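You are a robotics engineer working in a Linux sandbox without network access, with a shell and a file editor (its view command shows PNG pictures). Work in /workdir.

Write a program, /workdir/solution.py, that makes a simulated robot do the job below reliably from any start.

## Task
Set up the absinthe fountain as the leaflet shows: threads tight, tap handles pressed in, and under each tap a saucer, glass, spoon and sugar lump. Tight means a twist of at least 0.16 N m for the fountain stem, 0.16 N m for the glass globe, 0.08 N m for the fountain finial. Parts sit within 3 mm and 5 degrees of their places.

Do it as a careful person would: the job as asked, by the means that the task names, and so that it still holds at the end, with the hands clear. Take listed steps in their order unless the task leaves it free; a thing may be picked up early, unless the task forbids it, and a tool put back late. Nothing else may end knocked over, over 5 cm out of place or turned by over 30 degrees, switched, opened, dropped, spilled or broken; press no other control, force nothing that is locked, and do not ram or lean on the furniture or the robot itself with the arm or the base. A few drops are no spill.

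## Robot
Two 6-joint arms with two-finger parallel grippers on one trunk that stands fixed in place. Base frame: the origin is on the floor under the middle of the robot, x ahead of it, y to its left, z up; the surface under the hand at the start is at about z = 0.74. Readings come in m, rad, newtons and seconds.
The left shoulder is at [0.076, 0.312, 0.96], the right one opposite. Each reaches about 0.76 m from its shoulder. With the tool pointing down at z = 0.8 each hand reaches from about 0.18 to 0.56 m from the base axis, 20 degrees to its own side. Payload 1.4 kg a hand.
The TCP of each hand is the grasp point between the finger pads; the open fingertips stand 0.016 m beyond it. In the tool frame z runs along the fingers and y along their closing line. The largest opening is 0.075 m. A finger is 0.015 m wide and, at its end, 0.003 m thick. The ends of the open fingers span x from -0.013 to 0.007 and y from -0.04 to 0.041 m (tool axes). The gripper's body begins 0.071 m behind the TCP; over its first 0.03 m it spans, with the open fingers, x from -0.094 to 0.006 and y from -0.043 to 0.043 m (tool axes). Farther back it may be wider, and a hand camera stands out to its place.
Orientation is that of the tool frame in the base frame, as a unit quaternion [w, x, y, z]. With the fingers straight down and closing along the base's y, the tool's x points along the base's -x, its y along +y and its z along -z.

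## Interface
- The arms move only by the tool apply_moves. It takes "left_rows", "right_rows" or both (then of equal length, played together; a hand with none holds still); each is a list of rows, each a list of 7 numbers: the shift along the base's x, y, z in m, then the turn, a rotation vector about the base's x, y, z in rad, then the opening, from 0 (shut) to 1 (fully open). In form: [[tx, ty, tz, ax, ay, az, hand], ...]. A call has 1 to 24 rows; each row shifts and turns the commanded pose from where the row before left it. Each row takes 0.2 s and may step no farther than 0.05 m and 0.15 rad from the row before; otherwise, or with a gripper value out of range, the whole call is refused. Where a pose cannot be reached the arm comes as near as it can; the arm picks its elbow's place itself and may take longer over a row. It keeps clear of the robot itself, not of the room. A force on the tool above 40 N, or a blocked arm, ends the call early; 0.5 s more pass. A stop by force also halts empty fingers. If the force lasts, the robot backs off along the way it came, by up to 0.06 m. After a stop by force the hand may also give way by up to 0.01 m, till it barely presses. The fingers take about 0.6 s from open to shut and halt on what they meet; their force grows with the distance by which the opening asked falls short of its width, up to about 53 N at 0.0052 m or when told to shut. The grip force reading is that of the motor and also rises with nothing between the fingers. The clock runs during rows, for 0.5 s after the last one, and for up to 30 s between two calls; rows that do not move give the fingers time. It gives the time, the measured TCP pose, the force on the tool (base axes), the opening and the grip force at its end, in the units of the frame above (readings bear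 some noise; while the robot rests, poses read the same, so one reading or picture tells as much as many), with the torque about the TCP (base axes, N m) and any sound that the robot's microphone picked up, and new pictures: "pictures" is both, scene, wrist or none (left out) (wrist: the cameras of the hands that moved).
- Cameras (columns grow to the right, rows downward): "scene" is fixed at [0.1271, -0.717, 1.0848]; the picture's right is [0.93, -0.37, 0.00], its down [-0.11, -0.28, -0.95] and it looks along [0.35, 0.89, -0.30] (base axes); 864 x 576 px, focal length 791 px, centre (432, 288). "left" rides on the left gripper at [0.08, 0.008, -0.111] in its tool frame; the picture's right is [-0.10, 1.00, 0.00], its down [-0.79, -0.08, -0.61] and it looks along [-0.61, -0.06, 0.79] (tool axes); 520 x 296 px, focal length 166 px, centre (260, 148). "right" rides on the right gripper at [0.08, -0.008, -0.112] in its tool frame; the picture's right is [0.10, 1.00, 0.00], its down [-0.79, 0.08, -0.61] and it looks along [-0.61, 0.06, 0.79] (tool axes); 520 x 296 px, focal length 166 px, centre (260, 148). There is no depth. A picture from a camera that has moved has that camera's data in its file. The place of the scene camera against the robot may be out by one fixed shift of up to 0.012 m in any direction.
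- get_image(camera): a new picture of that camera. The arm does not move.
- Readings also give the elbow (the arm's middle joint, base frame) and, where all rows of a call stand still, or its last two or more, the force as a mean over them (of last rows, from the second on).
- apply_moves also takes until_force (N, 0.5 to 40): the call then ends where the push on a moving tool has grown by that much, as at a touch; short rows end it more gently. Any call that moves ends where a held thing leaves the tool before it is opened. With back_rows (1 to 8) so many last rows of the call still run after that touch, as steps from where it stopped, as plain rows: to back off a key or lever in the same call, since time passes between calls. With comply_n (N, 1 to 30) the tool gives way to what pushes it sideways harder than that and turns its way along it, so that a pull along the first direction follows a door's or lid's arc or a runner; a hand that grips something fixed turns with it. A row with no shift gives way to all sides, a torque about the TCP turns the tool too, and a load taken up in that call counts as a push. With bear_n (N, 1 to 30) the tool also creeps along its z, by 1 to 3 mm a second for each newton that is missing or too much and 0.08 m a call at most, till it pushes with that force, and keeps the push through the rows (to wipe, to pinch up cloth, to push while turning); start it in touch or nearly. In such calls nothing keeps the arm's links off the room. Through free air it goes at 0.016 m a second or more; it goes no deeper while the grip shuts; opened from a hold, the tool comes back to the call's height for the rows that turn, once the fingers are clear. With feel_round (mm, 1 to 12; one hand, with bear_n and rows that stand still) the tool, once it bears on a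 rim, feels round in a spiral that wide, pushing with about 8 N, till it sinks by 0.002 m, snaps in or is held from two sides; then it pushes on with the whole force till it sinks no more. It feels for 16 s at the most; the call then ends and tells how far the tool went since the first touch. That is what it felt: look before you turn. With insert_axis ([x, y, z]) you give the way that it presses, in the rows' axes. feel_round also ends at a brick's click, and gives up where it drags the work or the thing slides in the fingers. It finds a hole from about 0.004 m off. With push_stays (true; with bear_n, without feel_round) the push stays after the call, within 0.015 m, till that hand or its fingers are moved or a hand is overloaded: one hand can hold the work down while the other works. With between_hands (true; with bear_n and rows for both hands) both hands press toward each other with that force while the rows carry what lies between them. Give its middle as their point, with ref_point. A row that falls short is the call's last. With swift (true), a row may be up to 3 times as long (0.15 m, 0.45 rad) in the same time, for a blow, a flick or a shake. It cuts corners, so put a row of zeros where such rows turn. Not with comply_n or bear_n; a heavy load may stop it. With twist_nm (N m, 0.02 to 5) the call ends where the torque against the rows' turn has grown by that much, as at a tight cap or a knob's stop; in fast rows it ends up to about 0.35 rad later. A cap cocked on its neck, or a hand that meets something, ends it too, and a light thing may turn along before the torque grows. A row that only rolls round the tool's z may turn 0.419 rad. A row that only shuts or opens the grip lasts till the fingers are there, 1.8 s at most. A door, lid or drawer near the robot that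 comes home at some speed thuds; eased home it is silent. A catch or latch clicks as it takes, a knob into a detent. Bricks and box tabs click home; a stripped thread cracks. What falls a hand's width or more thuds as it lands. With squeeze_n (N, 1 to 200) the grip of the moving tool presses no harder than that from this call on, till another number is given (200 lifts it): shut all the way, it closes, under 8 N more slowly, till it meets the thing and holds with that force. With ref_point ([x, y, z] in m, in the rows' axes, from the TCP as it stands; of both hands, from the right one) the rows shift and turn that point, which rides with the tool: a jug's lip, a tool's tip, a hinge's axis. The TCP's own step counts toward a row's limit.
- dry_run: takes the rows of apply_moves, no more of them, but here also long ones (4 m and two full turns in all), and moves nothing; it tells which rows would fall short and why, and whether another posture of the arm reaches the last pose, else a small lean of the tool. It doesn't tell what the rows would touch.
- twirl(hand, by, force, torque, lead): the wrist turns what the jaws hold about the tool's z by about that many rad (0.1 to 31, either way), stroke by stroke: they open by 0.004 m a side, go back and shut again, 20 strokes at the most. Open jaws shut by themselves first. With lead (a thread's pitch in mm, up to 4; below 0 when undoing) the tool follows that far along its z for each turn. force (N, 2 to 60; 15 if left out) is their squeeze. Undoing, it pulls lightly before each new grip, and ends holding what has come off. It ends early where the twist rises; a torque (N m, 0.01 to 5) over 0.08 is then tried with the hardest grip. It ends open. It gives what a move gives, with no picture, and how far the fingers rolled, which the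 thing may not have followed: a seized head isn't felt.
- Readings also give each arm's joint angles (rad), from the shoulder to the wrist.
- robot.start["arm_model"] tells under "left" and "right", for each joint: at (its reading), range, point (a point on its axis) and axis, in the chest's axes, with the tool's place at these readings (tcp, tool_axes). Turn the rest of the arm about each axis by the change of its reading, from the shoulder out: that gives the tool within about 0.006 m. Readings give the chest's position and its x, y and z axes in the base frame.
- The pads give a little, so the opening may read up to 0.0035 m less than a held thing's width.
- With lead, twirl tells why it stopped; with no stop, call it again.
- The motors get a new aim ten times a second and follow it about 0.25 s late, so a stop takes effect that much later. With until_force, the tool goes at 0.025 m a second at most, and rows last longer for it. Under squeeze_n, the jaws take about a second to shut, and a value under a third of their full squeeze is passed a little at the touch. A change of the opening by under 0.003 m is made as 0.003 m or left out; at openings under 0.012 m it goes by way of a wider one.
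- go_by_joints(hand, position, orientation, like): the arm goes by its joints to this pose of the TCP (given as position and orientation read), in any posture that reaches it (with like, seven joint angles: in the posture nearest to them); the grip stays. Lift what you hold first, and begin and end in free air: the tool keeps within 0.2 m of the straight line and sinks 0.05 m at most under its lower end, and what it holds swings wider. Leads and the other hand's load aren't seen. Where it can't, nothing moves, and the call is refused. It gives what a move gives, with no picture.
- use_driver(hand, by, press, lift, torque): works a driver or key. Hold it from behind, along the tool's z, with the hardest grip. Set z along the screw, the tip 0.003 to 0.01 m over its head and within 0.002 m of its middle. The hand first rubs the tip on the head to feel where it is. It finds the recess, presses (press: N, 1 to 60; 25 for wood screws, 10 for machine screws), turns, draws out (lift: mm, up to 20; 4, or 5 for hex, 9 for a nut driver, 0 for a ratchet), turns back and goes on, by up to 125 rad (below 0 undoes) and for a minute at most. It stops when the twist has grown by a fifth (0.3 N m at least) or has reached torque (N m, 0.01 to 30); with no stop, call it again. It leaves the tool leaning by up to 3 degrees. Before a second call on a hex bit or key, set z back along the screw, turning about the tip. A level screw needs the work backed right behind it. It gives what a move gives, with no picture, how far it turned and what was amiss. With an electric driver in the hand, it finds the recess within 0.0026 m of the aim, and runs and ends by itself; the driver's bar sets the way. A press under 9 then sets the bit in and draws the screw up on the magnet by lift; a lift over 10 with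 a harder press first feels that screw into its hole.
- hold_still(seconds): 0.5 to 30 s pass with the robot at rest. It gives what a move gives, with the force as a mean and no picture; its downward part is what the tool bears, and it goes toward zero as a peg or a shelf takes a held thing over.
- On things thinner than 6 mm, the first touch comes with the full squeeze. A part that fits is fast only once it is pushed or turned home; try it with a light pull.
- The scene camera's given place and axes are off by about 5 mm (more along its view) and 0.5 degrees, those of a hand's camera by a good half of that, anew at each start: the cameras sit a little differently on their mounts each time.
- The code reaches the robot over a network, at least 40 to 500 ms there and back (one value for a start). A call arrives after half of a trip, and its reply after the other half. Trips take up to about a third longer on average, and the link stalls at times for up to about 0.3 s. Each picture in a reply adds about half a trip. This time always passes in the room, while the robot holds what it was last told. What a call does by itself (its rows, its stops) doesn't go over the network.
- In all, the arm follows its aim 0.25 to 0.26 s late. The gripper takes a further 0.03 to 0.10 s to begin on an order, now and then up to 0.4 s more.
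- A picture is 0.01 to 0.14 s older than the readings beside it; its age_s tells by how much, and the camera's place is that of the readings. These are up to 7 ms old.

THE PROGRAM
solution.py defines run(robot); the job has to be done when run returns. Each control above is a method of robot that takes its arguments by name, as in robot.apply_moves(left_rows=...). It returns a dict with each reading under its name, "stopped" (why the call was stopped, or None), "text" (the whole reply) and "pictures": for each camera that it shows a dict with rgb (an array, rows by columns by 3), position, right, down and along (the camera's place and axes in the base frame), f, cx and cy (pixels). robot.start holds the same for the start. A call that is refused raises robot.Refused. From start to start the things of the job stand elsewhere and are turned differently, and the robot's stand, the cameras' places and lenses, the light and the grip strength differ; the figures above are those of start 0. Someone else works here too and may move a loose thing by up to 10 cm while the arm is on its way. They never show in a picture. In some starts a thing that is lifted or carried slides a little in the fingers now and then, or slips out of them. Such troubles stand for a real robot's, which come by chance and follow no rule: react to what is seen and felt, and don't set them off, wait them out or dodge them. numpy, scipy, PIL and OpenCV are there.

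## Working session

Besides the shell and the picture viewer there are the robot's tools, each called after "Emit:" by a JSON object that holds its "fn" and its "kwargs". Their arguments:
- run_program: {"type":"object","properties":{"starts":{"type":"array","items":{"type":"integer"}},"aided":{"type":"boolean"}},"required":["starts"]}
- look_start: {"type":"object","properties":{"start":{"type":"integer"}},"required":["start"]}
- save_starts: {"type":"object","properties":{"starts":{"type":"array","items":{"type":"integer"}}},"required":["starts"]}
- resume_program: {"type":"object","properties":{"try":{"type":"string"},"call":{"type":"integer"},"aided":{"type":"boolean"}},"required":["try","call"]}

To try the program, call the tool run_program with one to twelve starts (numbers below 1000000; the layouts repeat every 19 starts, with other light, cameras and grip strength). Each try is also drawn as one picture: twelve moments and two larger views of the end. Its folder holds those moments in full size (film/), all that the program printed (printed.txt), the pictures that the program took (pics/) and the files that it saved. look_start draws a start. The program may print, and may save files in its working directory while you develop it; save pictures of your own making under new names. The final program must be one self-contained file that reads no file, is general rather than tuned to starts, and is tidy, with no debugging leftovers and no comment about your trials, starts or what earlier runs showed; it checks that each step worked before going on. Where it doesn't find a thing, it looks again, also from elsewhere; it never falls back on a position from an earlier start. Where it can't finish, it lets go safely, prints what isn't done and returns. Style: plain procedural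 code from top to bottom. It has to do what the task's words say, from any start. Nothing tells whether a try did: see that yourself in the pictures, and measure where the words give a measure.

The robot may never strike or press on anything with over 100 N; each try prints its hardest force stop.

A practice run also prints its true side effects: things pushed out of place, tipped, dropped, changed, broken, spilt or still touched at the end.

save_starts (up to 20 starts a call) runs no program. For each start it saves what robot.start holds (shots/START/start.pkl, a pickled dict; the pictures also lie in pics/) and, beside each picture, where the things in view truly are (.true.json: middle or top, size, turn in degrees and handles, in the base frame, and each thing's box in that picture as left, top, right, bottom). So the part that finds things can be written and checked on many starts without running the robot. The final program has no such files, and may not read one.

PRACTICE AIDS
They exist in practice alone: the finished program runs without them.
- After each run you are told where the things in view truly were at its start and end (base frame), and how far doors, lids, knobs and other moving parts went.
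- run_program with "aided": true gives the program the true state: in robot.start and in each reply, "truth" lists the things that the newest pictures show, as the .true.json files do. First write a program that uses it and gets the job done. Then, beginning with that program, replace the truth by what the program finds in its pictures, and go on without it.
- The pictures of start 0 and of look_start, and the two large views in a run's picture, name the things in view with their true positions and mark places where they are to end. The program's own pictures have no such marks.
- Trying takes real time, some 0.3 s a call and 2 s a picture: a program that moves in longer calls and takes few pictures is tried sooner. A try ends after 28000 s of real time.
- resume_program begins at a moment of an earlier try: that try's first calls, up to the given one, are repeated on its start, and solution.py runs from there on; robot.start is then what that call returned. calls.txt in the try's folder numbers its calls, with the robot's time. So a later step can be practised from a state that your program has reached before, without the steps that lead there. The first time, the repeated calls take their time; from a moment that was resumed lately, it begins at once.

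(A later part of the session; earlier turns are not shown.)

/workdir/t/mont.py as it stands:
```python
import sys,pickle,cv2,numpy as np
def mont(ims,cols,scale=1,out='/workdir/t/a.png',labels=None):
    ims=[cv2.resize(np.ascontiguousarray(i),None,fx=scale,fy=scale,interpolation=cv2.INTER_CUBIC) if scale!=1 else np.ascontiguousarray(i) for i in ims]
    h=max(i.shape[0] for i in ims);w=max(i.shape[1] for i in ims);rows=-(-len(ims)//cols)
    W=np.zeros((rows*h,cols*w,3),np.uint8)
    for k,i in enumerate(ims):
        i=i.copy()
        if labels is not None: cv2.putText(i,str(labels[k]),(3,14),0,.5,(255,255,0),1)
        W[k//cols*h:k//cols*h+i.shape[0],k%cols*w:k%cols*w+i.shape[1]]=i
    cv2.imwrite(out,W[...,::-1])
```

Emit:
{"fn": "run_program", "kwargs": {"starts": [33,34,35,36,37,48,49,50], "aided": true}}

```text
start 33: the program ran to its end; ended at 1975 s after 1253 calls; force stops 0; side effects: none; picture: runs/042_start33/film.png
truly, at the start (base frame, m): marble plinth middle [0.389, 0.193, 0.756], turned -88.0 degrees; tap bar middle [0.268, 0.233, 0.777], turned -82.0 degrees; rubber washer middle [0.26, 0.42, 0.757], turned -92.0 degrees; ice guard middle [0.458, -0.213, 0.796], turned 141.0 degrees; fountain lid middle [0.39, -0.053, 0.758], turned -151.0 degrees; bistro saucer middle [0.324, 0.696, 0.75], turned -27.0 degrees; absinthe glass middle [0.57, 0.556, 0.802], turned -121.0 degrees; absinthe spoon middle [0.383, 0.534, 0.753], turned -176.0 degrees; sugar lump middle [0.367, -0.321, 0.752], turned -81.0 degrees; bistro saucer middle [0.483, 0.679, 0.75], turned -168.0 degrees; absinthe glass middle [0.612, 0.705, 0.802], turned -55.0 degrees; absinthe spoon middle [0.388, 0.454, 0.753], turned -176.0 degrees; sugar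 lump middle [0.381, -0.352, 0.752], turned -51.0 degrees; fountain stem middle [0.592, 0.435, 0.76], turned -130.0 degrees; glass globe middle [0.615, -0.187, 0.797], turned 145.0 degrees; fountain finial middle [0.379, -0.258, 0.751], turned 3.0 degrees
truly, at the end (base frame, m): marble plinth middle [0.39, 0.193, 0.756], turned -88.0 degrees; tap bar middle [0.39, 0.193, 0.975], turned -89.0 degrees; ice guard middle [0.38, -0.131, 0.756], turned 61.0 degrees; fountain lid middle [0.39, -0.049, 0.758], turned -150.0 degrees; bistro saucer middle [0.324, 0.696, 0.75], turned -27.0 degrees; absinthe glass middle [0.564, 0.559, 0.802], turned -129.0 degrees; absinthe spoon middle [0.383, 0.534, 0.753], turned -176.0 degrees; sugar lump middle [0.367, -0.321, 0.752], turned -81.0 degrees; bistro saucer middle [0.483, 0.679, 0.75], turned -168.0 degrees; absinthe glass middle [0.612, 0.705, 0.802], turned -55.0 degrees; absinthe spoon middle [0.388, 0.454, 0.753], turned -176.0 degrees; sugar lump middle [0.381, -0.352, 0.752], turned -51.0 degrees; fountain stem middle [0.39, 0.193, 0.88], turned -134.0 degrees; glass globe middle [0.39, 0.193, 1.061], turned -92.0 degrees; fountain finial middle [0.379, -0.258, 0.751], turned 3.0 degrees; tap handle middle [0.388, 0.279, 0.996], turned 90.0 degrees
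Stopped: the guard cannot be found.
Not done: guard, finial, lid, saucer 1, saucer 2, glass 1, glass 2, spoon 1, spoon 2, sugar 1, sugar 2.

start 34: the program ran to its end; ended at 2292 s after 1207 calls; force stops 0; side effects: none; picture: runs/042_start34/film.png
truly, at the start (base frame, m): marble plinth middle [0.437, 0.319, 0.756], turned -94.0 degrees; tap bar middle [0.299, 0.215, 0.777], turned -92.0 degrees; rubber washer middle [0.303, 0.428, 0.757], turned -66.0 degrees; ice guard middle [0.636, -0.226, 0.796], turned -113.0 degrees; fountain lid middle [0.489, -0.096, 0.758], turned 95.0 degrees; bistro saucer middle [0.363, 0.786, 0.75], turned -97.0 degrees; absinthe glass middle [0.639, 0.63, 0.802], turned -154.0 degrees; absinthe spoon middle [0.422, 0.649, 0.753], turned -167.0 degrees; sugar lump middle [0.329, -0.117, 0.752], turned -116.0 degrees; bistro saucer middle [0.485, 0.77, 0.75], turned -90.0 degrees; absinthe glass middle [0.592, 0.776, 0.802], turned -81.0 degrees; absinthe spoon middle [0.441, 0.571, 0.753], turned -167.0 degrees; sugar lump middle [0.322, -0.15, 0.752], turned -86.0 degrees; fountain stem middle [0.667, 0.533, 0.86], turned -90.0 degrees; glass globe middle [0.666, -0.097, 0.797], turned -141.0 degrees; fountain finial middle [0.437, 0.026, 0.751], turned 75.0 degrees
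truly, at the end (base frame, m): marble plinth middle [0.437, 0.319, 0.756], turned -94.0 degrees; tap bar middle [0.437, 0.319, 0.975], turned -94.0 degrees; ice guard middle [0.435, 0.321, 1.069], turned -55.0 degrees; fountain lid middle [0.489, -0.096, 0.758], turned 95.0 degrees; bistro saucer middle [0.363, 0.786, 0.75], turned -97.0 degrees; absinthe glass middle [0.639, 0.63, 0.802], turned -154.0 degrees; absinthe spoon middle [0.422, 0.649, 0.753], turned -167.0 degrees; sugar lump middle [0.329, -0.117, 0.752], turned -116.0 degrees; bistro saucer middle [0.485, 0.77, 0.75], turned -90.0 degrees; absinthe glass middle [0.592, 0.776, 0.802], turned -81.0 degrees; absinthe spoon middle [0.441, 0.571, 0.753], turned -167.0 degrees; sugar lump middle [0.322, -0.15, 0.752], turned -86.0 degrees; fountain stem middle [0.437, 0.319, 0.88], turned -47.0 degrees; glass globe middle [0.437, 0.319, 1.061], turned 16.0 degrees; fountain finial middle [0.437, 0.026, 0.751], turned 75.0 degrees; tap handle middle [0.431, 0.234, 0.996], turned 81.0 degrees
Stopped: the guard cannot be found.
Not done: guard, finial, lid, saucer 1, saucer 2, glass 1, glass 2, spoon 1, spoon 2, sugar 1, sugar 2.

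start 35: the program ran to its end; ended at 1464 s after 903 calls; force stops 0; side effects: none; picture: runs/042_start35/film.png
truly, at the start (base frame, m): marble plinth middle [0.493, 0.252, 0.756], turned -92.0 degrees; tap bar middle [0.344, 0.215, 0.777], turned -87.0 degrees; rubber washer middle [0.361, 0.429, 0.757], turned -119.0 degrees; ice guard middle [0.576, -0.24, 0.796], turned 158.0 degrees; fountain lid middle [0.49, -0.088, 0.758], turned 104.0 degrees; bistro saucer middle [0.381, 0.714, 0.75], turned 165.0 degrees; absinthe glass middle [0.666, 0.583, 0.802], turned 88.0 degrees; absinthe spoon middle [0.508, 0.591, 0.753], turned -168.0 degrees; sugar lump middle [0.368, -0.178, 0.752], turned -105.0 degrees; bistro saucer middle [0.534, 0.732, 0.75], turned -82.0 degrees; absinthe glass middle [0.671, 0.7, 0.802], turned 38.0 degrees; absinthe spoon middle [0.526, 0.513, 0.753], turned -168.0 degrees; sugar lump middle [0.368, -0.212, 0.752], turned -75.0 degrees; fountain stem middle [0.663, 0.488, 0.86], turned -76.0 degrees; glass globe middle [0.649, -0.074, 0.797], turned -22.0 degrees; fountain finial middle [0.75, -0.222, 0.751], turned 62.0 degrees
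truly, at the end (base frame, m): marble plinth middle [0.493, 0.252, 0.756], turned -92.0 degrees; tap bar middle [0.494, 0.252, 0.975], turned -91.0 degrees; ice guard middle [0.493, 0.252, 1.069], turned -154.0 degrees; fountain lid middle [0.49, -0.088, 0.758], turned 104.0 degrees; bistro saucer middle [0.381, 0.714, 0.75], turned 165.0 degrees; absinthe glass middle [0.666, 0.583, 0.802], turned 88.0 degrees; absinthe spoon middle [0.508, 0.591, 0.753], turned -168.0 degrees; sugar lump middle [0.368, -0.178, 0.752], turned -105.0 degrees; bistro saucer middle [0.534, 0.732, 0.75], turned -82.0 degrees; absinthe glass middle [0.671, 0.7, 0.802], turned 38.0 degrees; absinthe spoon middle [0.526, 0.513, 0.753], turned -168.0 degrees; sugar lump middle [0.368, -0.212, 0.752], turned -75.0 degrees; fountain stem middle [0.493, 0.252, 0.88], turned -128.0 degrees; glass globe middle [0.493, 0.252, 1.061], turned 12.0 degrees; fountain finial middle [0.75, -0.222, 0.751], turned 62.0 degrees; tap handle middle [0.492, 0.166, 0.996], turned 88.0 degrees
Stopped: no grip is within reach.
Not done: finial, lid, saucer 1, saucer 2, glass 1, glass 2, spoon 1, spoon 2, sugar 1, sugar 2.

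start 36: the program ran to its end; ended at 3957 s after 2209 calls; force stops 0; side effects: none; picture: runs/042_start36/film.png
truly, at the start (base frame, m): marble plinth middle [0.445, 0.243, 0.756], turned -94.0 degrees; tap bar middle [0.312, 0.284, 0.777], turned -90.0 degrees; rubber washer middle [0.324, 0.477, 0.757], turned -92.0 degrees; ice guard middle [0.535, -0.251, 0.796], turned 71.0 degrees; fountain lid middle [0.457, -0.018, 0.758], turned -170.0 degrees; bistro saucer middle [0.301, 0.714, 0.75], turned -42.0 degrees; absinthe glass middle [0.603, 0.619, 0.802], turned -107.0 degrees; absinthe spoon middle [0.455, 0.587, 0.753], turned -177.0 degrees; sugar lump middle [0.337, -0.202, 0.752], turned -98.0 degrees; bistro saucer middle [0.471, 0.722, 0.75], turned 149.0 degrees; absinthe glass middle [0.626, 0.729, 0.802], turned 159.0 degrees; absinthe spoon middle [0.459, 0.507, 0.753], turned -177.0 degrees; sugar lump middle [0.341, -0.236, 0.752], turned -68.0 degrees; fountain stem middle [0.683, 0.51, 0.86], turned -147.0 degrees; glass globe middle [0.647, -0.13, 0.797], turned 179.0 degrees; fountain finial middle [0.491, -0.116, 0.751], turned 14.0 degrees
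truly, at the end (base frame, m): marble plinth middle [0.445, 0.243, 0.756], turned -94.0 degrees; tap bar middle [0.444, 0.243, 0.975], turned -89.0 degrees; fountain lid middle [0.445, 0.243, 1.142], turned 160.0 degrees; bistro saucer middle [0.435, 0.123, 0.765], turned -71.0 degrees; absinthe glass middle [0.435, 0.122, 0.822], turned -157.0 degrees; absinthe spoon middle [0.403, 0.124, 0.886], turned 176.0 degrees; sugar lump middle [0.454, 0.362, 0.895], turned -5.0 degrees; absinthe glass middle [0.453, 0.359, 0.822], turned 110.0 degrees; absinthe spoon middle [0.421, 0.363, 0.886], turned 176.0 degrees; sugar lump middle [0.434, 0.121, 0.895], turned -3.0 degrees; fountain stem middle [0.445, 0.243, 0.88], turned 165.0 degrees; glass globe middle [0.445, 0.243, 1.061], turned -99.0 degrees; fountain finial middle [0.445, 0.243, 1.168], turned -103.0 degrees; tap handle middle [0.443, 0.329, 0.996], turned 93.0 degrees; tap handle middle [0.446, 0.157, 0.996], turned 91.0 degrees; service coupe middle [0.35, -0.55, 0.799], turned -90.0 degrees
Stopped: no grip is within reach.
Not done: glass 1.

start 37: the program ran to its end; ended at 3237 s after 1933 calls; force stops 0; side effects: none; picture: runs/042_start37/film.png
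truly, at the start (base frame, m): marble plinth middle [0.393, 0.266, 0.756], turned -84.0 degrees; tap bar middle [0.262, 0.212, 0.777], turned -92.0 degrees; rubber washer middle [0.25, 0.408, 0.757], turned -97.0 degrees; ice guard middle [0.437, -0.261, 0.796], turned -172.0 degrees; fountain lid middle [0.36, -0.027, 0.758], turned 148.0 degrees; bistro saucer middle [0.28, 0.75, 0.75], turned -30.0 degrees; absinthe glass middle [0.542, 0.624, 0.802], turned -84.0 degrees; absinthe spoon middle [0.388, 0.611, 0.753], turned -177.0 degrees; sugar lump middle [0.326, -0.159, 0.752], turned -96.0 degrees; bistro saucer middle [0.432, 0.744, 0.75], turned -93.0 degrees; absinthe glass middle [0.579, 0.72, 0.802], turned 100.0 degrees; absinthe spoon middle [0.392, 0.531, 0.753], turned -177.0 degrees; sugar lump middle [0.331, -0.193, 0.752], turned -66.0 degrees; fountain stem middle [0.602, 0.51, 0.86], turned 175.0 degrees; glass globe middle [0.621, -0.075, 0.797], turned -80.0 degrees; fountain finial middle [0.481, -0.102, 0.751], turned -75.0 degrees
truly, at the end (base frame, m): marble plinth middle [0.392, 0.266, 0.756], turned -85.0 degrees; tap bar middle [0.393, 0.266, 0.975], turned -86.0 degrees; rubber washer middle [0.392, 0.266, 0.99], turned -169.0 degrees; fountain lid middle [0.392, 0.265, 1.142], turned 156.0 degrees; bistro saucer middle [0.403, 0.147, 0.765], turned -105.0 degrees; absinthe glass middle [0.402, 0.148, 0.822], turned 3.0 degrees; absinthe spoon middle [0.348, 0.383, 0.886], turned -175.0 degrees; sugar lump middle [0.38, 0.384, 0.895], turned -175.0 degrees; bistro saucer middle [0.38, 0.383, 0.765], turned -135.0 degrees; absinthe glass middle [0.379, 0.384, 0.822], turned 34.0 degrees; absinthe spoon middle [0.37, 0.145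, 0.886], turned -176.0 degrees; sugar lump middle [0.402, 0.148, 0.895], turned 5.0 degrees; fountain stem middle [0.392, 0.266, 0.88], turned 146.0 degrees; glass globe middle [0.392, 0.266, 1.061], turned 20.0 degrees; fountain finial middle [0.392, 0.265, 1.168], turned -130.0 degrees; tap handle middle [0.387, 0.352, 0.996], turned 94.0 degrees
The fountain is set up.

start 48: the program ran to its end; ended at 3463 s after 2014 calls; force stops 0; side effects: none; picture: runs/042_start48/film.png
truly, at the start (base frame, m): marble plinth middle [0.444, 0.271, 0.756], turned -93.0 degrees; tap bar middle [0.304, 0.215, 0.777], turned -81.0 degrees; rubber washer middle [0.306, 0.407, 0.757], turned -93.0 degrees; ice guard middle [0.579, -0.04, 0.796], turned -151.0 degrees; fountain lid middle [0.531, -0.264, 0.758], turned 89.0 degrees; bistro saucer middle [0.289, 0.728, 0.75], turned -149.0 degrees; absinthe glass middle [0.618, 0.584, 0.802], turned -95.0 degrees; absinthe spoon middle [0.437, 0.597, 0.753], turned 178.0 degrees; sugar lump middle [0.335, -0.271, 0.752], turned -132.0 degrees; bistro saucer middle [0.46, 0.71, 0.75], turned -80.0 degrees; absinthe glass middle [0.638, 0.707, 0.802], turned 4.0 degrees; absinthe spoon middle [0.434, 0.517, 0.753], turned 178.0 degrees; sugar lump middle [0.32, -0.301, 0.752], turned -102.0 degrees; fountain stem middle [0.632, 0.477, 0.76], turned -124.0 degrees; glass globe middle [0.674, -0.231, 0.797], turned -157.0 degrees; fountain finial middle [0.467, -0.06, 0.751], turned -74.0 degrees
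truly, at the end (base frame, m): marble plinth middle [0.444, 0.271, 0.756], turned -93.0 degrees; tap bar middle [0.443, 0.27, 0.975], turned -94.0 degrees; bistro saucer middle [0.438, 0.152, 0.765], turned 173.0 degrees; absinthe glass middle [0.439, 0.154, 0.822], turned -111.0 degrees; absinthe spoon middle [0.417, 0.39, 0.886], turned 177.0 degrees; sugar lump middle [0.45, 0.388, 0.895], turned -93.0 degrees; bistro saucer middle [0.45, 0.388, 0.765], turned -149.0 degrees; absinthe glass middle [0.448, 0.389, 0.822], turned -30.0 degrees; absinthe spoon middle [0.407, 0.156, 0.886], turned 177.0 degrees; fountain stem middle [0.444, 0.271, 0.88], turned 5.0 degrees; glass globe middle [0.444, 0.271, 1.061], turned -90.0 degrees; tap handle middle [0.45, 0.356, 0.996], turned 85.0 degrees; service coupe middle [0.35, -0.55, 0.799], turned -90.0 degrees; washer holder middle [0.305, 0.408, 0.751], turned -92.0 degrees; lemon service bottle middle [0.475, -0.55, 0.825], turned -110.0 degrees; gold jigger middle [0.325, -0.66, 0.786], turned -90.0 degrees
The fountain is set up.

start 49: the program ran to its end; ended at 992 s after 626 calls; force stops 0; side effects: none; picture: runs/042_start49/film.png
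truly, at the start (base frame, m): marble plinth middle [0.49, 0.243, 0.756], turned -93.0 degrees; tap bar middle [0.362, 0.273, 0.777], turned -89.0 degrees; rubber washer middle [0.367, 0.46, 0.757], turned -84.0 degrees; ice guard middle [0.535, -0.237, 0.796], turned -62.0 degrees; fountain lid middle [0.514, -0.111, 0.758], turned -9.0 degrees; bistro saucer middle [0.392, 0.762, 0.75], turned -178.0 degrees; absinthe glass middle [0.699, 0.625, 0.802], turned 16.0 degrees; absinthe spoon middle [0.481, 0.589, 0.753], turned -173.0 degrees; sugar lump middle [0.399, -0.267, 0.752], turned -111.0 degrees; bistro saucer middle [0.547, 0.727, 0.75], turned -100.0 degrees; absinthe glass middle [0.683, 0.747, 0.802], turned 125.0 degrees; absinthe spoon middle [0.49, 0.51, 0.753], turned -173.0 degrees; sugar lump middle [0.395, -0.301, 0.752], turned -81.0 degrees; fountain stem middle [0.666, 0.485, 0.76], turned -67.0 degrees; glass globe middle [0.668, -0.154, 0.797], turned 123.0 degrees; fountain finial middle [0.361, 0.067, 0.751], turned 95.0 degrees
truly, at the end (base frame, m): marble plinth middle [0.49, 0.243, 0.756], turned -93.0 degrees; tap bar middle [0.49, 0.242, 0.975], turned -94.0 degrees; rubber washer middle [0.49, 0.242, 0.99], turned -117.0 degrees; ice guard middle [0.535, -0.237, 0.796], turned -62.0 degrees; fountain lid middle [0.515, -0.115, 0.758], turned -8.0 degrees; bistro saucer middle [0.392, 0.762, 0.75], turned -178.0 degrees; absinthe glass middle [0.699, 0.625, 0.802], turned 16.0 degrees; absinthe spoon middle [0.481, 0.589, 0.753], turned -173.0 degrees; sugar lump middle [0.399, -0.267, 0.752], turned -111.0 degrees; bistro saucer middle [0.547, 0.727, 0.75], turned -100.0 degrees; absinthe glass middle [0.683, 0.747, 0.802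], turned 125.0 degrees; absinthe spoon middle [0.49, 0.51, 0.753], turned -173.0 degrees; sugar lump middle [0.395, -0.301, 0.752], turned -81.0 degrees; fountain stem middle [0.49, 0.243, 0.88], turned 129.0 degrees; glass globe middle [0.495, -0.037, 0.794], turned -15.0 degrees; fountain finial middle [0.361, 0.067, 0.751], turned 95.0 degrees
Stopped: the globe cannot be found.
Not done: globe, handle 1, handle 2, guard, finial, lid, saucer 1, saucer 2, glass 1, glass 2, spoon 1, spoon 2, sugar 1, sugar 2.

start 50: the program ran to its end; ended at 464 s after 277 calls; force stops 0; side effects: af stem on the floor; picture: runs/042_start50/film.png
truly, at the start (base frame, m): marble plinth middle [0.443, 0.315, 0.756], turned -95.0 degrees; tap bar middle [0.307, 0.236, 0.777], turned -85.0 degrees; rubber washer middle [0.316, 0.542, 0.757], turned -76.0 degrees; ice guard middle [0.477, 0.018, 0.796], turned -60.0 degrees; fountain lid middle [0.529, -0.241, 0.758], turned 3.0 degrees; bistro saucer middle [0.328, 0.778, 0.75], turned -99.0 degrees; absinthe glass middle [0.623, 0.646, 0.802], turned -74.0 degrees; absinthe spoon middle [0.445, 0.644, 0.753], turned -160.0 degrees; sugar lump middle [0.318, -0.15, 0.752], turned -110.0 degrees; bistro saucer middle [0.458, 0.781, 0.75], turned -93.0 degrees; absinthe glass middle [0.601, 0.778, 0.802], turned -36.0 degrees; absinthe spoon middle [0.473, 0.569, 0.753], turned -160.0 degrees; sugar lump middle [0.314, -0.184, 0.752], turned -80.0 degrees; fountain stem middle [0.581, 0.545, 0.76], turned -171.0 degrees; glass globe middle [0.599, -0.123, 0.797], turned 170.0 degrees; fountain finial middle [0.414, 0.02, 0.751], turned 82.0 degrees
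truly, at the end (base frame, m): marble plinth middle [0.443, 0.315, 0.756], turned -95.0 degrees; tap bar middle [0.307, 0.236, 0.777], turned -85.0 degrees; rubber washer middle [0.316, 0.542, 0.757], turned -76.0 degrees; ice guard middle [0.477, 0.018, 0.796], turned -60.0 degrees; fountain lid middle [0.529, -0.241, 0.758], turned 3.0 degrees; bistro saucer middle [0.328, 0.778, 0.75], turned -99.0 degrees; absinthe glass middle [0.623, 0.646, 0.802], turned -74.0 degrees; absinthe spoon middle [0.445, 0.644, 0.753], turned -160.0 degrees; sugar lump middle [0.318, -0.15, 0.752], turned -110.0 degrees; bistro saucer middle [0.458, 0.781, 0.75], turned -93.0 degrees; absinthe glass middle [0.653, 0.767, 0.802], turned -38.0 degrees; absinthe spoon middle [0.473, 0.569, 0.753], turned -160.0 degrees; fountain stem middle [0.215, 0.237, 0.019], turned 88.0 degrees; glass globe middle [0.599, -0.123, 0.797], turned 170.0 degrees; tap handle middle [0.485, -0.075, 0.748], turned 77.0 degrees; tap handle middle [0.452, -0.14, 0.748], turned 69.0 degrees
Stopped: the stem cannot be found.
Not done: stem, bar, washer, globe, handle 1, handle 2, guard, finial, lid, saucer 1, saucer 2, glass 1, glass 2, spoon 1, spoon 2, sugar 1, sugar 2.
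```

```bash
cd /workdir; python3 t/sum.py 042; cat t/L.sh
```

```text
042_start33 ste> {199 stem moved in fingers} ste T bar was glo> aside {788 globe is not where it was} f.44 glo {934 globe did not go in}* T han1 {1373 handle 1 was not between fingers} f.54 han1> han1 han2> han2 {1565 handle 2 was not between fingers} f.55 han2 gua <1705 thud> {1708 guard slipped out of fingers} f.18 f.21 f.19 f.18 |1964 Stopped: the guard cannot be found. |1974 end cpu 147
042_start34 ste T bar was glo <left> {851 globe slipped out of fingers} f.22 f.22 f.34 glo T han1> han1 han2> han2 gua> {1746 guard moved in fingers} gua {1874 guard sits off its place} gua {1908 guard could not be reached} {1948 guard sits off its place} gua {1971 guard could not be reached} f.18 f.24 f.17 f.19 |2280 Stopped: the guard cannot be found. |2292 end cpu 137
042_start35 ste T bar was glo {803 globe did not go in} T han1 han2> han2 gua {1424 no grip is within reach}******* {1424 no grip is within reach}** |1424 Stopped: no grip is within reach. |1464 end cpu 134
042_start36 ste T bar was glo {934 globe did not go in} T han1 han2> han2 {1575 handle 2 sits off its place} han2 gua {1775 guard sits off its place} gua aside {1874 guard is not where it was} f.41 gua fin T lid sau1 {2662 saucer 1 is not where it was} f.49 sau1 sau2 gla1 gla2 spo1 spo2 sug1 {3423 sugar 1 sits off its place} sug1 sug2> sug2 {3797 R:glass 1 sits off its place} {3913 no grip is within reach}******* {3913 no grip is within reach}** |3913 Stopped: no grip is within reach. |3957 end cpu 567
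042_start37 ste T bar was {666 washer could not be reached} f.03 was glo T han1 han2> han2 gua fin T lid sau1 sau2 gla1 {2395 glass 1 sits off its place} gla1 gla2 spo1 spo2 {2797 spoon 2 sits off its place} spo2 sug1 sug2 |3237 The fountain is set up. |3237 end cpu 188
042_start48 gla1> ste> {262 stem is not where it was} f.86 ste T bar was {788 washer is not where it was} f.76 was glo> glo {933 lid has been moved} f.84 glo T han1 han2> han2 gua fin T lid sau1 sau2 gla1 {2549 glass 2 has been moved} f.54 gla1 gla2 spo1 spo2 {2990 spoon 2 sits off its place} spo2 sug1> sug1 sug2 |3463 The fountain is set up. |3463 end cpu 271
042_start49 ste> ste T bar was glo> aside {765 globe moved in fingers} {780 globe is not where it was} f.11 f.10 f.15 f.15 |977 Stopped: the globe cannot be found. |992 end cpu 100
042_start50 ste> ste <left> {237 stem slipped out of fingers} <left> {244 left arm was held up: stopped in r} <244 thud> f.05 f.08 f.06 f.07 |453 Stopped: the stem cannot be found. |464 end cpu 79
#!/bin/bash
# L.sh run t0 t1 [width]
awk -v a=$2 -v b=$3 '$1>=a && $1<=b' /workdir/runs/$1/log.txt | grep -v "checkpoint\|stroke" | sed 's/  */ /g; s/\[ /[/g' | cut -c1-${4:-150}
```

```bash
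cd /workdir; t/L.sh 042_start50 150 260; echo; t/L.sh 042_start49 690 830; echo; t/L.sh 042_start33 1670 1760
```

```text
 171 [0] place stem d[-0.1 -0.4 0.2] r[-0.1 -0. -0. ] sup [68] [156]
 173 [1] place stem d[-1.1 -0.1 0.6] r[-0.4 -0.1 -0. ] sup [68 61] [162 166]
 180 [2] place stem d[0.1 -0.4 0.1] r[-0.4 -0.1 -0.2] sup [67 62 54] [160 166 143]
 189 shut, expected 30.8 F[-0.7 -0.6 0.6] M[-0.02, 0.05, 0.02] gap 30.3 grip 55
 194 [3] hold stem d[0.2 -0.4 -0.1] r[0.1 -0.1 0.3] sup [60] [155]
 204 [4] hold stem d[0.8 0.3 -0.9] r[-0. -0.3 -0.1] sup [62] [155]
 213 handed [1.3 0.1 2.7] F[-0.6 -1.3 3.8] M[-0.06, -0.02, 0.02] gap 30.3 grip 54
 218 [5] place stem d[1.7 0.2 -0.3] r[-0.1 -0.3 0. ] sup [61] [207]
 218 ===== stem left c1.1 at [0. 0. 205.8] w29/51 p71/71 to [434.3 314.9 762.3] final
 226 [6] place stem d[0.2 1.7 0.1] r[0. -0. 0.] sup [56] [149]
 228 [7] place stem d[-0.1 0.7 0. ] r[0.1 -0.1 0. ] sup [54 57] [152 222]
 232 [8] place stem d[0. 0.4 -0.4] r[0.1 -0. 0. ] sup [56 57 60] [148 213 181]
 235 shut, expected 28.8 F[0.3 -0.3 -0. ] M[0.05, 0.01, 0.03] gap 29.2 grip 55
 235 #147 apply_moves stopped in row 7 (left hand): the held thing left the tool; the commanded pose is now the measured one
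 237 TROUBLE the stem slipped out of the fingers
 242 #152 apply_moves stopped in row 6 (left hand): the held thing left the tool; the commanded pose is now the measured one
 244 TROUBLE the left arm was held up: stopped in row 6 (left hand): the held thing left the tool; the commanded pose is now the measured one
 244 #153 apply_moves heard: thud

 694 [48] place washer d[0.1 0.5 0.1] r[0. -0. 0.] sup [63] [77]
 696 [49] place washer d[-0.6 -0.4 0.1] r[0.1 -0.2 -0. ] sup [63 63] [75 96]
 698 [50] place washer d[-0.1 -0.2 0.1] r[0.1 -0.3 -0. ] sup [64 63 53] [73 89 97]
 701 shut, expected 31.6 F[-0.8 -0.3 0.1] M[0.0, 0.03, -0.02] gap 31.2 grip 7
 704 [51] hold washer d[-0.1 -0.1 -0.4] r[-0.2 -0.4 0.1] sup [43] [98]
 716 [52] hold washer d[0. 0. -0.] r[-0.1 0.2 0.1] sup [51 49] [98 13]
 716 [53] align washer d[-0.2 0. 0.4] r[-0.1 -0. 0.1] sup [50 53] [98 10]
 716 [55] align bar d[0.4 -0.1 0.1] r[-0. -0. -1.] sup [55 28] [173 134]
 721 [57] align washer d[-0.1 0. 0.1] r[-0.2 -0.1 0.1] sup [49 42] [96 10]
 721 [59] align bar d[-0.1 0.4 0. ] r[-0. 0. 0.1] sup [53 26] [190 137]
 728 dab [0. 0. 0.] [-0.3 0.1 0. ] h 3.2 mouth 6.6 F[1.3 0.1 0. ] M[0.03, -0.03, -0.01] gap 31.2 grip 7
 729 at 0.0 push 0.0 [-0.1 0.4 1.6] F[1.9 0.2 1.2] M[0.03, 0.01, 0.0] gap 31.2 grip 7
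 734 [61] inspect washer d[-0.3 -0.2 -0.4] r[0.2 0.2 0. ] sup [54 35] [90 53]
 734 [63] inspect bar d[-0.1 -0.3 -0. ] r[-0. -0. 0.] sup [56 26] [174 132]
 734 off [-0.4 0.4 -0.3] 0.3 deg
 734 TRUE washer par [0. 0.] nom [0. -1.] z 234 yaw -24 tilt 0
 734 ===== globe right c6.9 at [0. 0. 3.9] w52/66 p36/37 to [351.6 -179.1 765.5] stop
 743 [65] place globe d[-0.2 -0.9 -0.1] r[-0.3 0.5 -0.9] sup [53] [255]
 746 [66] place globe d[0.1 0.1 -0.1] r[-0.1 0.1 0. ] sup [53 52] [255 199]
 748 [67] place globe d[0.1 0. -0.1] r[0. -0. 0.] sup [53 52 51] [251 202 175]
 751 shut, expected 51.9 F[-0.1 -0.1 0.1] M[-0.03, -0.04, 0.02] gap 49.7 grip 31
 756 [68] hold globe d[0.4 0. -0.1] r[-0. 1.1 -0. ] sup [23] [130]
 756 [69] hold again globe d[0.1 0.2 -1.1] r[-0.7 1. -0.1] sup [44] [193]
 756 ===== aside globe [496.4 -85. 810.8] 0.6
 765 [70] hold globe d[0.3 -0.4 -0.3] r[0.2 0.3 0. ] sup [7] [197]
 765 [71] hold again globe d[0.2 -0.4 -1.1] r[1.1 1.1 -0.6] sup [44] [224]
 765 TROUBLE the globe moved in the fingers
 770 [72] hold globe d[0.5 0.1 -1.4] r[0.1 -0.6 -0.1] sup [51] [227]
 776 handed [-1. 0.1 -1.2] F[-1.1 -0.1 0.9] M[0.01, 0.0, 0.02] gap 48.2 grip 27
 780 [73] place globe d[-0.2 0. -0.5] r[-2.4 0.7 2.8] sup [8] [240]
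 780 TROUBLE the globe is not where it was
 805 [74] found 0.11 globe d[1. 1.9 -1.1] r[-0.1 -0.2 -0. ] sup [7 11 15 13] [159 112 98 94]
 805 [75] found 0.10 globe d[2. -1.1 -0.5] r[-2.7 0.4 1. ] sup [14 15 18] [238 230 205]

 1692 [158] place guard d[1.6 -1.6 0.2] r[0. -0.3 -0. ] sup [47] [122]
 1694 [159] place guard d[0.7 0.5 0.2] r[0. -0.3 0. ] sup [47 44] [125 185]
 1700 [160] place guard d[0.7 0.2 0.1] r[-0.1 -0.3 -0.1] sup [47 45 45] [124 193 154]
 1703 shut, expected 13.2 F[0.2 -0.4 -0.1] M[-0.05, 0.02, 0.0] gap 13.2 grip 27
 1705 [161] hold guard d[-0.8 -0. -0.2] r[-0.1 -0.3 0.2] sup [46] [159]
 1705 #1119 apply_moves heard: thud | stopped in row 9 (left hand): the held thing left the tool; the commanded pose is now the measured one
 1708 TROUBLE the guard slipped out of the fingers
 1739 [162] found 0.18 guard d[0.4 -1.6 0.7] r[0.2 -0.1 -0. ] sup [17 14 18 20] [121 85 121 88]
 1739 [163] found 0.21 guard d[7.3 5.1 -1.7] r[0. -0.9 2.9] sup [26 28 10 18] [143 108 93 97]
```

```bash
cd /workdir; t/L.sh 042_start34 1700 2030
```

```text
 1708 [131] place guard d[0.8 1.1 0.1] r[0.1 0.1 0.1] sup [37] [167]
 1712 [132] place guard d[-0.2 0.8 0.1] r[0. 0. 0.] sup [37 37] [164 185]
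 1720 [133] place guard d[0.1 0.4 -0.1] r[0.1 -0. 0. ] sup [37 38 35] [168 186 196]
 1727 shut, expected 13.2 F[-0.5 -0.1 0.2] M[-0.03, -0.04, 0.0] gap 13.0 grip 26
 1730 [134] hold guard d[1. 0.1 -0.3] r[-0. 0.4 0. ] sup [37] [182]
 1742 [135] hold guard d[-1.4 0.1 1.7] r[-0. -1. 0.] sup [14] [182]
 1742 [136] hold again guard d[-0.2 1.8 0.2] r[-0.7 -0.2 0.6] sup [34] [167]
 1746 TROUBLE the guard moved in the fingers
 1748 [137] hold guard d[-0.2 -0. 0.3] r[-0.1 -0.1 0.1] sup [37] [171]
 1757 [138] place guard d[1.4 0.2 0.1] r[0.3 0.2 -0. ] sup [37] [152]
 1757 ===== guard left c2.4 at [0. 0. 109.9] w13/25 p31/31 to [431.1 323.2 1018.8] final
 1774 [139] place guard d[0.8 -1.9 -0.2] r[-0.1 -0.2 -0.1] sup [40] [98]
 1777 [140] place guard d[-0.7 -0.6 0.2] r[-0.2 -0.2 -0.1] sup [40 42] [101 177]
 1782 [141] place guard d[-0.1 -0.2 0.1] r[-0.2 -0.1 -0.1] sup [40 42 43] [101 180 142]
 1785 shut, expected 13.2 F[-0.6 0.6 0.4] M[-0.02, -0.01, -0.03] gap 13.0 grip 27
 1788 [142] hold guard d[-0.2 -0.1 -0.4] r[0. 0.2 -0. ] sup [45] [128]
 1806 [143] hold guard d[0. -0. -1.] r[-0.1 0.4 0.1] sup [45 33] [125 154]
 1806 [144] align guard d[0.1 -0. -0.4] r[-0. -0.1 0. ] sup [44 46] [124 153]
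 1806 [146] align globe d[-2. -0.3 -0. ] r[0.1 -0. -0. ] sup [0 29] [0 203]
 1813 [148] align guard d[-0.1 0.2 0.1] r[-0.1 -0. 0.1] sup [45 44] [126 152]
 1813 [150] align globe d[-0.2 -0.6 -0.1] r[0. 0. 0.] sup [55 32] [25 180]
 1824 dab [0. 0. 0.] [-0.2 -0.1 0. ] h 105.9 mouth 109.5 F[-1. 0.3 -2.9] M[0.06, -0.03, -0.02] gap 13.0 grip 27
 1826 at 91.5 push 0.0 [-0.2 -0.7 91.4] F[1.2 0.9 -1.7] M[0.0, -0.02, -0.02] gap 13.0 grip 27
 1829 at 66.5 push 0.0 [-0.2 0.3 67.4] F[0.8 -0.3 0.6] M[0.0, 0.05, -0.02] gap 13.0 grip 28
 1831 at 41.5 push 0.0 [-0.9 0.8 42.5] F[0.7 0.4 0.5] M[0.0, 0.04, 0.0] gap 13.0 grip 28
 1833 at 16.5 push 0.0 [-0.3 0.6 16.1] F[1.6 -0.1 -0.6] M[-0.01, 0.03, 0.02] gap 13.0 grip 27
 1834 at 0.0 push 0.0 [-1.7 -0.9 0.2] F[0.6 0.1 0.4] M[0.04, 0.02, -0.01] gap 13.0 grip 27
 1839 [152] align guard d[-0.2 0.4 -1.5] r[-0.2 0.8 0.3] sup [45 37] [130 160]
 1839 [154] align globe d[-0. 0.5 0.3] r[-0.1 0.1 0. ] sup [51 33] [106 164]
 1846 hover [-0.1 0.3 -0.1] F[0.2 0. -2. ] M[0.0, 0.0, 0.05] gap 13.0 grip 27
 1854 [156] inspect guard d[-0.6 1.8 -0. ] r[0.6 0.4 -0. ] sup [40 34] [87 186]
 1854 [158] inspect globe d[-0.1 -0.3 -0.6] r[-0. -0. 0.] sup [52 35] [104 184]
 1854 off [-0.5 2. 0.5] 0.7 deg
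 1874 [160] inspect guard d[-0.5 2.1 1.2] r[0.1 -0.2 -0. ] sup [41 34 42 41 41] [84 186 159 182 173]
 1874 [162] inspect globe d[0.7 0.3 -0.4] r[-0.1 0. 0. ] sup [56 35 35 28 43] [103 184 163 176 140]
 1874 off [-1.2 1.8 1.5] 0.3 deg
 1874 TRUE guard par [-2. 2.] nom [-2. 2.] z 313 yaw 39 tilt 0
 1874 TROUBLE the guard sits off its place
 1874 ===== guard left c4.9 at [0. 0. 109.3] w13/21 p30/30 to [429.5 321.9 1013. ] final
 1889 [164] place guard d[-0.6 0.6 -0.2] r[-0. -0. -0.] sup [43] [20]
 1892 [165] place guard d[-0.1 0.5 -0.3] r[-0.1 -0. -0. ] sup [46 39] [17 74]
 1902 settle blocked [-1.3 0.1 -2.9] [-4.5 0. -12.9] F[-0.2 0.1 1.8] M[-0.01, -0.01, 0.0] gap 21.1 grip 0
 1908 TROUBLE the guard could not be reached
 1908 [166] inspect guard d[0. 0. 0.] r[0. 0. 0.] sup [] []
 1908 [166] inspect globe d[0. 0. 0.] r[0. 0. 0.] sup [] []
 1908 off [0. 0. -0.] 0.0 deg
 1927 [166] inspect guard d[0.3 2.3 0.3] r[-0.3 -0.2 0. ] sup [43 37 49] [175 205 87]
 1927 [168] inspect globe d[1. 0.2 -0.4] r[-0.1 0.1 0. ] sup [34 30 51] [142 216 91]
 1927 off [-0.7 2.1 0.6] 0.3 deg
 1927 [170] inspect guard d[0. 0. 0.] r[0. 0. 0.] sup [] []
 1927 [170] inspect globe d[0. 0. 0.] r[0. 0. 0.] sup [] []
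 1927 off [-0.7 2.1 0.6] 0.3 deg
 1948 [170] inspect guard d[1. 0.4 0.2] r[0.1 -0.1 -0. ] sup [42 43 37] [190 141 172]
 1948 [172] inspect globe d[1.4 -0.1 -0.3] r[-0.1 0.1 0. ] sup [30 35 37] [190 137 125]
 1948 off [-1.1 2.5 1.1] 0.5 deg
 1948 TRUE guard par [-2. 2.] nom [-2. 2.] z 313 yaw 39 tilt 0
 1948 TROUBLE the guard sits off its place
 1948 ===== guard left c6.2 at [0. 0. 109.3] w13/21 p30/30 to [430.1 320.6 1016. ] final
 1954 [174] place guard d[1.2 -1.6 -0. ] r[0.1 0.1 0.1] sup [45] [18]
 1958 [175] place guard d[-1.9 1.2 -0.2] r[-0. -0. -0.] sup [25 40] [16 71]
 1965 settle blocked [-1.7 0.2 -3.7] [-4. 0.4 -11.1] F[-1.1 0.7 1.9] M[0.02, 0.07, -0.03] gap 20.9 grip 0
 1971 TROUBLE the guard could not be reached
 2018 [176] found 0.18 guard d[1.4 -0.4 -0.7] r[-0. -0. 0.] sup [16 21 17] [95 82 15]
 2018 [177] found 0.24 guard d[-0.6 3.6 -2.2] r[2.2 -0.2 1.5] sup [19 31 23 23] [98 49 93 62]
```

```bash
cd /workdir; cat t/b11.py; python3 t/b11.py 042_start50 left 144 156; cat t/dev.py | head -120
```

```text
exec(open('/workdir/t/dev.py').read())
np.set_printoptions(precision=1,suppress=True,linewidth=220)
run,h,a,b=sys.argv[1],sys.argv[2],int(sys.argv[3]),int(sys.argv[4]);C=pickle.load(open(f'runs/{run}/calls.pkl','rb'))
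c0=pickle.load(open(f'runs/{run}/cp_stock.pkl','rb'));S.offset,S.flex,S.mount=c0['offset'],c0['flex'],c0['mount'];S.held={h:None for h in HANDS}
last=None
for c in C:
    o=c[3]
    if c[1]=='apply_moves' and a<=c[0]<=b and h+'_rows' in c[2]:
        T=c[4][h];qa0=ik(h,T)[0]
        for r in c[2][h+'_rows']: T=pose(rot(r[3:6])@T[:3,:3],T[:3,3]+r[:3])
        S.now=o;S.aim=dict(c[4]);S.aim[h]=T;q=read_joints(h);qa=ik(h,T)[0];P=tool(h)[:3,3]
        print(c[0],'%.0f'%o['clock'],len(c[2][h+'_rows']),'gap %.0f'%(gap(h)*1000),'dcmd',(qa-qa0)*1000,'lag',(q-qa)*1000,'dtcp',(P-last)*1000 if last is not None else '',np.array(o[h+'_force']));last=P
print(q)
144 233 2 gap 51 dcmd [ 1.1 -3.1  4.  -0.  -0.1 -0.1] lag [ 1.8  4.7 -0.6 -0.8  3.  -0.2] dtcp  [ 0.2  0.3 -0.2]
145 234 2 gap 51 dcmd [ 1.6 -5.8  2.4 -0.1 -0.   0.1] lag [ 1.5  5.5 -2.3  0.   3.4 -0.5] dtcp [-0.2 -0.3  1.1] [ 0.2  0.3 -0.3]
146 235 3 gap 29 dcmd [0. 0. 0. 0. 0. 0.] lag [-2.4  3.7 -1.8  0.3 -1.6 -4.5] dtcp [-0.2  0.3  0.3] [ 0.6 -0.5 -0.3]
147 237 7 gap 9 dcmd [  -3.   -20.2 -145.1  112.7   -2.8   -4.2] lag [-0.2  5.8 14.1 -9.6 -0.9 -0.2] dtcp [ 7.7  0.8 38. ] [-1.4  0.  -0.4]
148 239 7 gap 9 dcmd [-568.   108.7 -284.3  297.   -30.8 -102.3] lag [ 8.4  5.1 19.3 -5.8  9.2  3.2] dtcp [-64.9 136.6  36.9] [ 0.  -0.6 -5.2]
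149 242 10 gap 9 dcmd [ 101.   -18.3  387.9 -103.7 -444.2 -774.8] lag [   5.8  -51.4  -62.4 -138.  -100.8   12.1] dtcp [ 49.8 -75.9 -45.8] [ 3.6  0.4 14.5]
150 242 1 gap 9 dcmd [0. 0. 0. 0. 0. 0.] lag [   3.8  -48.8  -62.5 -137.7 -108.9    1.1] dtcp [ 0.7 -0.3 -0.2] [ 3.3  0.1 15. ]
152 244 18 gap 0 dcmd [ 400.1   84.4 -163.1   72.4  465.8 2376.4] lag [ -300.2   -70.    113.1   -62.   -353.7 -1774.3] dtcp [-44.3 -36.6 -22.1] [1.4 0.6 0.2]
153 246 7 gap 0 dcmd [-201.     4.2 -338.4   93.4  332.1  172.6] lag [-1.1  0.7  5.  -0.7  0.  -5.6] dtcp [ -5.9 114.7  73.2] [-0.8 -0.1 -1.3]
154 249 11 gap 0 dcmd [ 899.8 -266.3  522.3 -111.   343.2 1369.8] lag [-1.3  4.  -6.1  9.6 -2.8  0.6] dtcp [  -8.5 -201.9  -76.6] [0.1 0.  0. ]
155 250 1 gap 0 dcmd [0. 0. 0. 0. 0. 0.] lag [-2.6  3.9 -6.1  9.7 -3.4  0.6] dtcp [-0.   0.1 -0. ] [1.2 1.  0. ]
[ 0.2 -0.3  2.2  1.1  1.9  1.3]
import os
os.environ['OPENBLAS_NUM_THREADS']='1'
import sys,pickle,time,glob,json
sys.path.insert(0,'/workdir/t')
for _m in open('/workdir/src/ORDER').read().split():
    exec(compile(open(f'/workdir/src/{_m}.py').read(),f'/workdir/src/{_m}.py','exec'))
from mont import mont
np.set_printoptions(precision=3,suppress=True,linewidth=200)
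def reset():
    for h in HANDS: S.offset[h]=np.zeros(6);S.flex[h]=USUAL_FLEX.copy();S.mount[h]=nominal_mount(h);S.held[h]=None
def truth(start):
    out={}
    for c in ['scene','left','right']:
        for t in json.load(open(f'/workdir/shots/{start%19}/pics/000_{c}.true.json'))['things']:
            out[(t['name'],tuple(t['centre']))]=t
    return list(out.values())
def load(start,run='006'):
    d=pickle.load(open(f'/workdir/runs/{run if start<12 else "008"}_start{start}/survey.pkl','rb'))
    S.offset,S.flex,S.mount,S.views,S.now,S.aim,S.gap=d['offset'],d['flex'],d['mount'],d['views'],d['now'],d['aim'],d['gap']
    S.held={h:None for h in HANDS};S.sag={h:np.zeros(6) for h in HANDS};S.things={};S.fields={};S.calibration=d['cal'];S.pairs=d['pairs']
    return d
def cloud():
    P=S.pairs;V=S.views
    first=np.cumsum([0]+[len(v.spots) for v in V[:30]]);spots=np.concatenate([v.spots for v in V[:30]]);T=np.array([v.pose for v in V])
    a=np.einsum('nij,nj->ni',T[P[:,0],:3,:3],spots[first[P[:,0]]+P[:,1]]);b=np.einsum('nij,nj->ni',T[P[:,2],:3,:3],spots[first[P[:,2]]+P[:,3]])
    ca,cb=T[P[:,0],:3,3],T[P[:,2],:3,3];n=np.cross(a,b);nn=(n*n).sum(1)
    ta=(np.cross(cb-ca,b)*n).sum(1)/nn;tb=(np.cross(cb-ca,a)*n).sum(1)/nn
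    ok=(nn>0.3**2)&(ta>0.05)&(tb>0.05)&(ta<.6)&(tb<.6)
    return ((ca+a*ta[:,None]+cb+b*tb[:,None])/2)[ok]
def rectify(v,T,xs,ys):
    G=np.stack([*np.meshgrid(xs,ys),np.zeros((len(ys),len(xs)))],-1)
    u,d=project(v,G@T[:3,:3].T+T[:3,3]);u=np.float32(u);u[d<.02]=-99
    return cv2.remap(v.rgb,u[...,0],u[...,1],cv2.INTER_CUBIC),cv2.remap(1-hand_mask(v),u[...,0],u[...,1],cv2.INTER_NEAREST)>0,d
def ortho(views,T,xs,ys):
    A=[]
    for v in views:
        im,ok,d=rectify(v,T,xs,ys);A.append(np.where((ok&(d<.5))[...,None],np.float32(im),np.nan))
    import warnings;warnings.simplefilter('ignore')
    return np.uint8(np.nan_to_num(np.nanmedian(A,0)))
def grid(im,xs,ys,step,every=1):
    im=np.ascontiguousarray(im);ov=im.copy()
    for ax,vals in enumerate((xs,ys)):
        for k in range(int(np.ceil(min(vals)/step)),int(np.floor(max(vals)/step))+1):
            p=int(round((k*step-vals[0])/(vals[1]-vals[0])))
            cv2.line(ov,*([(p,0),(p,9999)] if ax==0 else [(0,p),(9999,p)]),(0,255,255) if k%every==0 else (0,140,140),1)
            if k%every==0: cv2.putText(im,'%g'%round(k*step*1000),(p+2,10) if ax==0 else (0,p-2),0,.38,(255,255,0),1);cv2.putText(ov,'%g'%round(k*step*1000),(p+2,10) if ax==0 else (0,p-2),0,.38,(255,255,0),1)
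    return cv2.addWeighted(im,.7,ov,.3,0)
def close():
    load(0);return pickle.load(open('/workdir/runs/007_start0/close.pkl','rb'))
def facing(v,X,up=EZ):
    z=unit(X-v.pose[:3,3]);x=unit(np.cross(z,up));return pose(np.stack([x,np.cross(z,x),z],1),X)
def upgrade(V):
    for v in V:
        if hasattr(v,'tools'): v.mask=hand_mask(v);continue
        P=v.pose.copy();T=v.tool.copy();q=v.q.copy()
        v.time=1.0;v.gaps={v.hand:v.gap,other(v.hand):.075};v.facing=rest_joints(other(v.hand))-S.offset[other(v.hand)];v.facing_torque=np.zeros(6)
        place_view(v);v.pose,v.tool,v.q=P,T,q;v.tools[v.hand]=T;prepare(v)
    return V
def overlay(v,items,X,r,size=380,aspect=.76,up=EZ,skip=()):
    T=facing(v,X,up);xs=np.linspace(-r,r,size);k=int(size*(1-aspect)/2);ys=xs[k:size-k];im=rectify(v,T,xs,ys)[0];eye=v.pose[:3,3]
    for form,place in items:
        e=edges_in(v,form,place,screens_before(v,carry(place,form.centre),form.size,skip),most=600);d=e.points-eye;P=eye+d*(((X-eye)@T[:3,2])/(d@T[:3,2]))[:,None];L=carry(inv(T),P)
        for (x,y,_),o in zip(L,e.outline): cv2.circle(im,(int((x-xs[0])/(xs[1]-xs[0])*16),int((y-ys[0])/(xs[1]-xs[0])*16)),12,(0,255,0) if o else (255,0,255),-1,cv2.LINE_AA,4)
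    return im
def found(s):
    load(s);upgrade(S.views);S.table,P=pickle.load(open(f'/workdir/t/found{s}.pkl','rb'))
    for n,p in P.items(): add_thing(n,SHAPES[n.rstrip(' 12')],p)
    add_thing('room',SURROUNDINGS,S.table)
def topview(scale=450,extra=()):
    im=np.full((int(.75*scale),int(1.45*scale),3),30,np.uint8);px=lambda P:np.int32(np.c_[(.98-P[:,1])*scale,(.88-P[:,0])*scale])
    cv2.fillConvexPoly(im,cv2.convexHull(px(carry(S.table,TABLE.corners))),(70,75,85))
    for h in HANDS:
        for r in (.5,.6,.7): cv2.circle(im,tuple(px(np.array([[.06,.3*SIDE[h]]]))[0]),int(r*scale),(0,110,0) if h=='left' else (110,0,0),1)
    col={GOLD:(230,180,0),STEEL:(170,190,200),GLASS:(90,200,230),WHITE:(235,235,235),WOOD:(150,100,60),RED:(255,0,0),BLUE:(0,0,255),BLACK:(0,0,0),GREY:(120,120,120)}
    A=[(carry(t.pose,t.shape.skin),t.shape.paints) for t in S.things.values() if t.kind in SHAPES]+[(P,np.full(len(P),RED)) for P in extra]
    P=np.concatenate([a for a,_ in A]);M=np.concatenate([m for _,m in A]);o=np.argsort(P[:,2])
    for (u,v),m in zip(px(P[o]),M[o]): cv2.circle(im,(int(u),int(v)),0,col[m],-1)
    return im
def state(run,cp):
    d=pickle.load(open(f'/workdir/runs/{run}/cp_{cp}.pkl','rb'));things=d.pop('things');held=d.pop('held');S.__dict__.update(d);S.things={}
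    for n,t in things.items(): add_thing(n,SURROUNDINGS if n=='room' else SHAPES[n.rstrip(' 12')],t['pose']).__dict__.update(t)
    S.held={h:S.things.get(n) for h,n in held.items()}
    C=pickle.load(open(f'/workdir/runs/{run}/calls.pkl','rb'));S.now=[c[3] for c in C if c[0]<=S.count and c[1]!='get_image'][-1]
    S.views=pickle.load(open(f'/workdir/runs/{run}/views.pkl','rb'));return S.views
def dpose(A,B):
    return 'd%s r%s'%(((B[:3,3]-A[:3,3])*1000).round(1),np.degrees(rotvec(B[:3,:3]@A[:3,:3].T)).round(2))
def fitload(run,k):
    d=sorted(glob.glob(f'/workdir/runs/{run}*'),key=len)[0];f=pickle.load(open(f'{d}/fits/f{k:03d}.pkl','rb'));S.table=f['table'];S.things={};S.fields={}
    for n,t in f['things'].items(): add_thing(n,SURROUNDINGS if n=='room' else SHAPES[t['kind'].replace('ghost ','')],t['pose']).__dict__.update(t)
    for t in S.things.values(): t.parent=S.things.get(t.parent)
    S.held={h:next((t for t in S.things.values() if t.hand==h),None) for h in HANDS}
    V=[Bag(**{a:(cv2.imdecode(b,-1) if a in('rgb','mask') else b) for a,b in pickle.load(open(f'{d}/fits/v{i:03d}.pkl','rb')).items()}) for i in f['views']]
    return Bag(**f),S.things[f['name']],V
def crop(v,items,X,r,skip=(),n=400):
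    z=unit(X-v.pose[:3,3]);x=unit(np.cross(z,EZ));T=pose(np.stack([x,np.cross(z,x),z],1),X);xs=np.linspace(-r,r,n);eye=v.pose[:3,3]
    u=np.float32(project(v,carry(T,np.stack([*np.meshgrid(xs,xs),np.zeros((n,n))],-1)))[0]);im=cv2.remap(v.rgb,u[...,0],u[...,1],cv2.INTER_CUBIC)
    for form,place in items:
        e=edges_in(v,form,place,screens_before(v,carry(place,form.centre),form.size,skip),most=150);d=e.points-eye;L=carry(inv(T),eye+d*(((X-eye)@z)/(d@z))[:,None])
        for a,b,_ in L: cv2.circle(im,(int((a-xs[0])/(xs[1]-xs[0])*16),int((b-xs[0])/(xs[1]-xs[0])*16)),12,(0,255,0),-1,cv2.LINE_AA,4)
    return im
def note(*a): pass
def log(*a): print(*a)
def moment(run,k,cp,count=None):
    """state at fit k of a run (calibration from checkpoint cp), with the fit applied"""
    d=sorted(glob.glob(f'/workdir/runs/{run}*'),key=len)[0];st=int(d.split('start')[-1])
    if cp: c=pickle.load(open(cp if '/' in cp else f'{d}/cp_{cp}.pkl','rb'))
    else: load(st);c=dict(adrift=set())
    for key in('things','held','last','count'): c.pop(key,0)
    S.__dict__.update(c);f,th,V=fitload(run,k);C=pickle.load(open(f'{d}/calls.pkl','rb'))
    last=[x for x in C if x[1]!='get_image' and x[3]['clock']<=V[-1].time+.01][-1];S.now=last[3];S.aim=last[4]
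    if f.hand: th.in_hand=f.place
    else: th.pose=f.place
    return f,th,V
def ghosts():
    G={n:add_thing('ghost '+n,S.things[n].shape,np.eye(4)) for n,p,seat in STEPS[:2]+STEPS[3:6]}
    for n,p,seat in STEPS[:2]+STEPS[3:6]: G[n].pose=(G[p].pose if p in G else S.things[p].pose)@seat;G[n].since=1e9
def cpload(run,cp):
    d=f'/workdir/runs/{run}';c=pickle.load(open(f'{d}/cp_{cp}.pkl','rb'));things=c.pop('things');held=c.pop('held');S.now=c.pop('last');c.pop('count');S.__dict__.update(c);S.things={};S.fields={}
    for n,t in things.items(): add_thing(n,SURROUNDINGS if n=='room' else SHAPES[t['kind']],t['pose']).__dict__.update(t)
    for t in S.things.values(): t.parent=S.things.get(t.parent)
```

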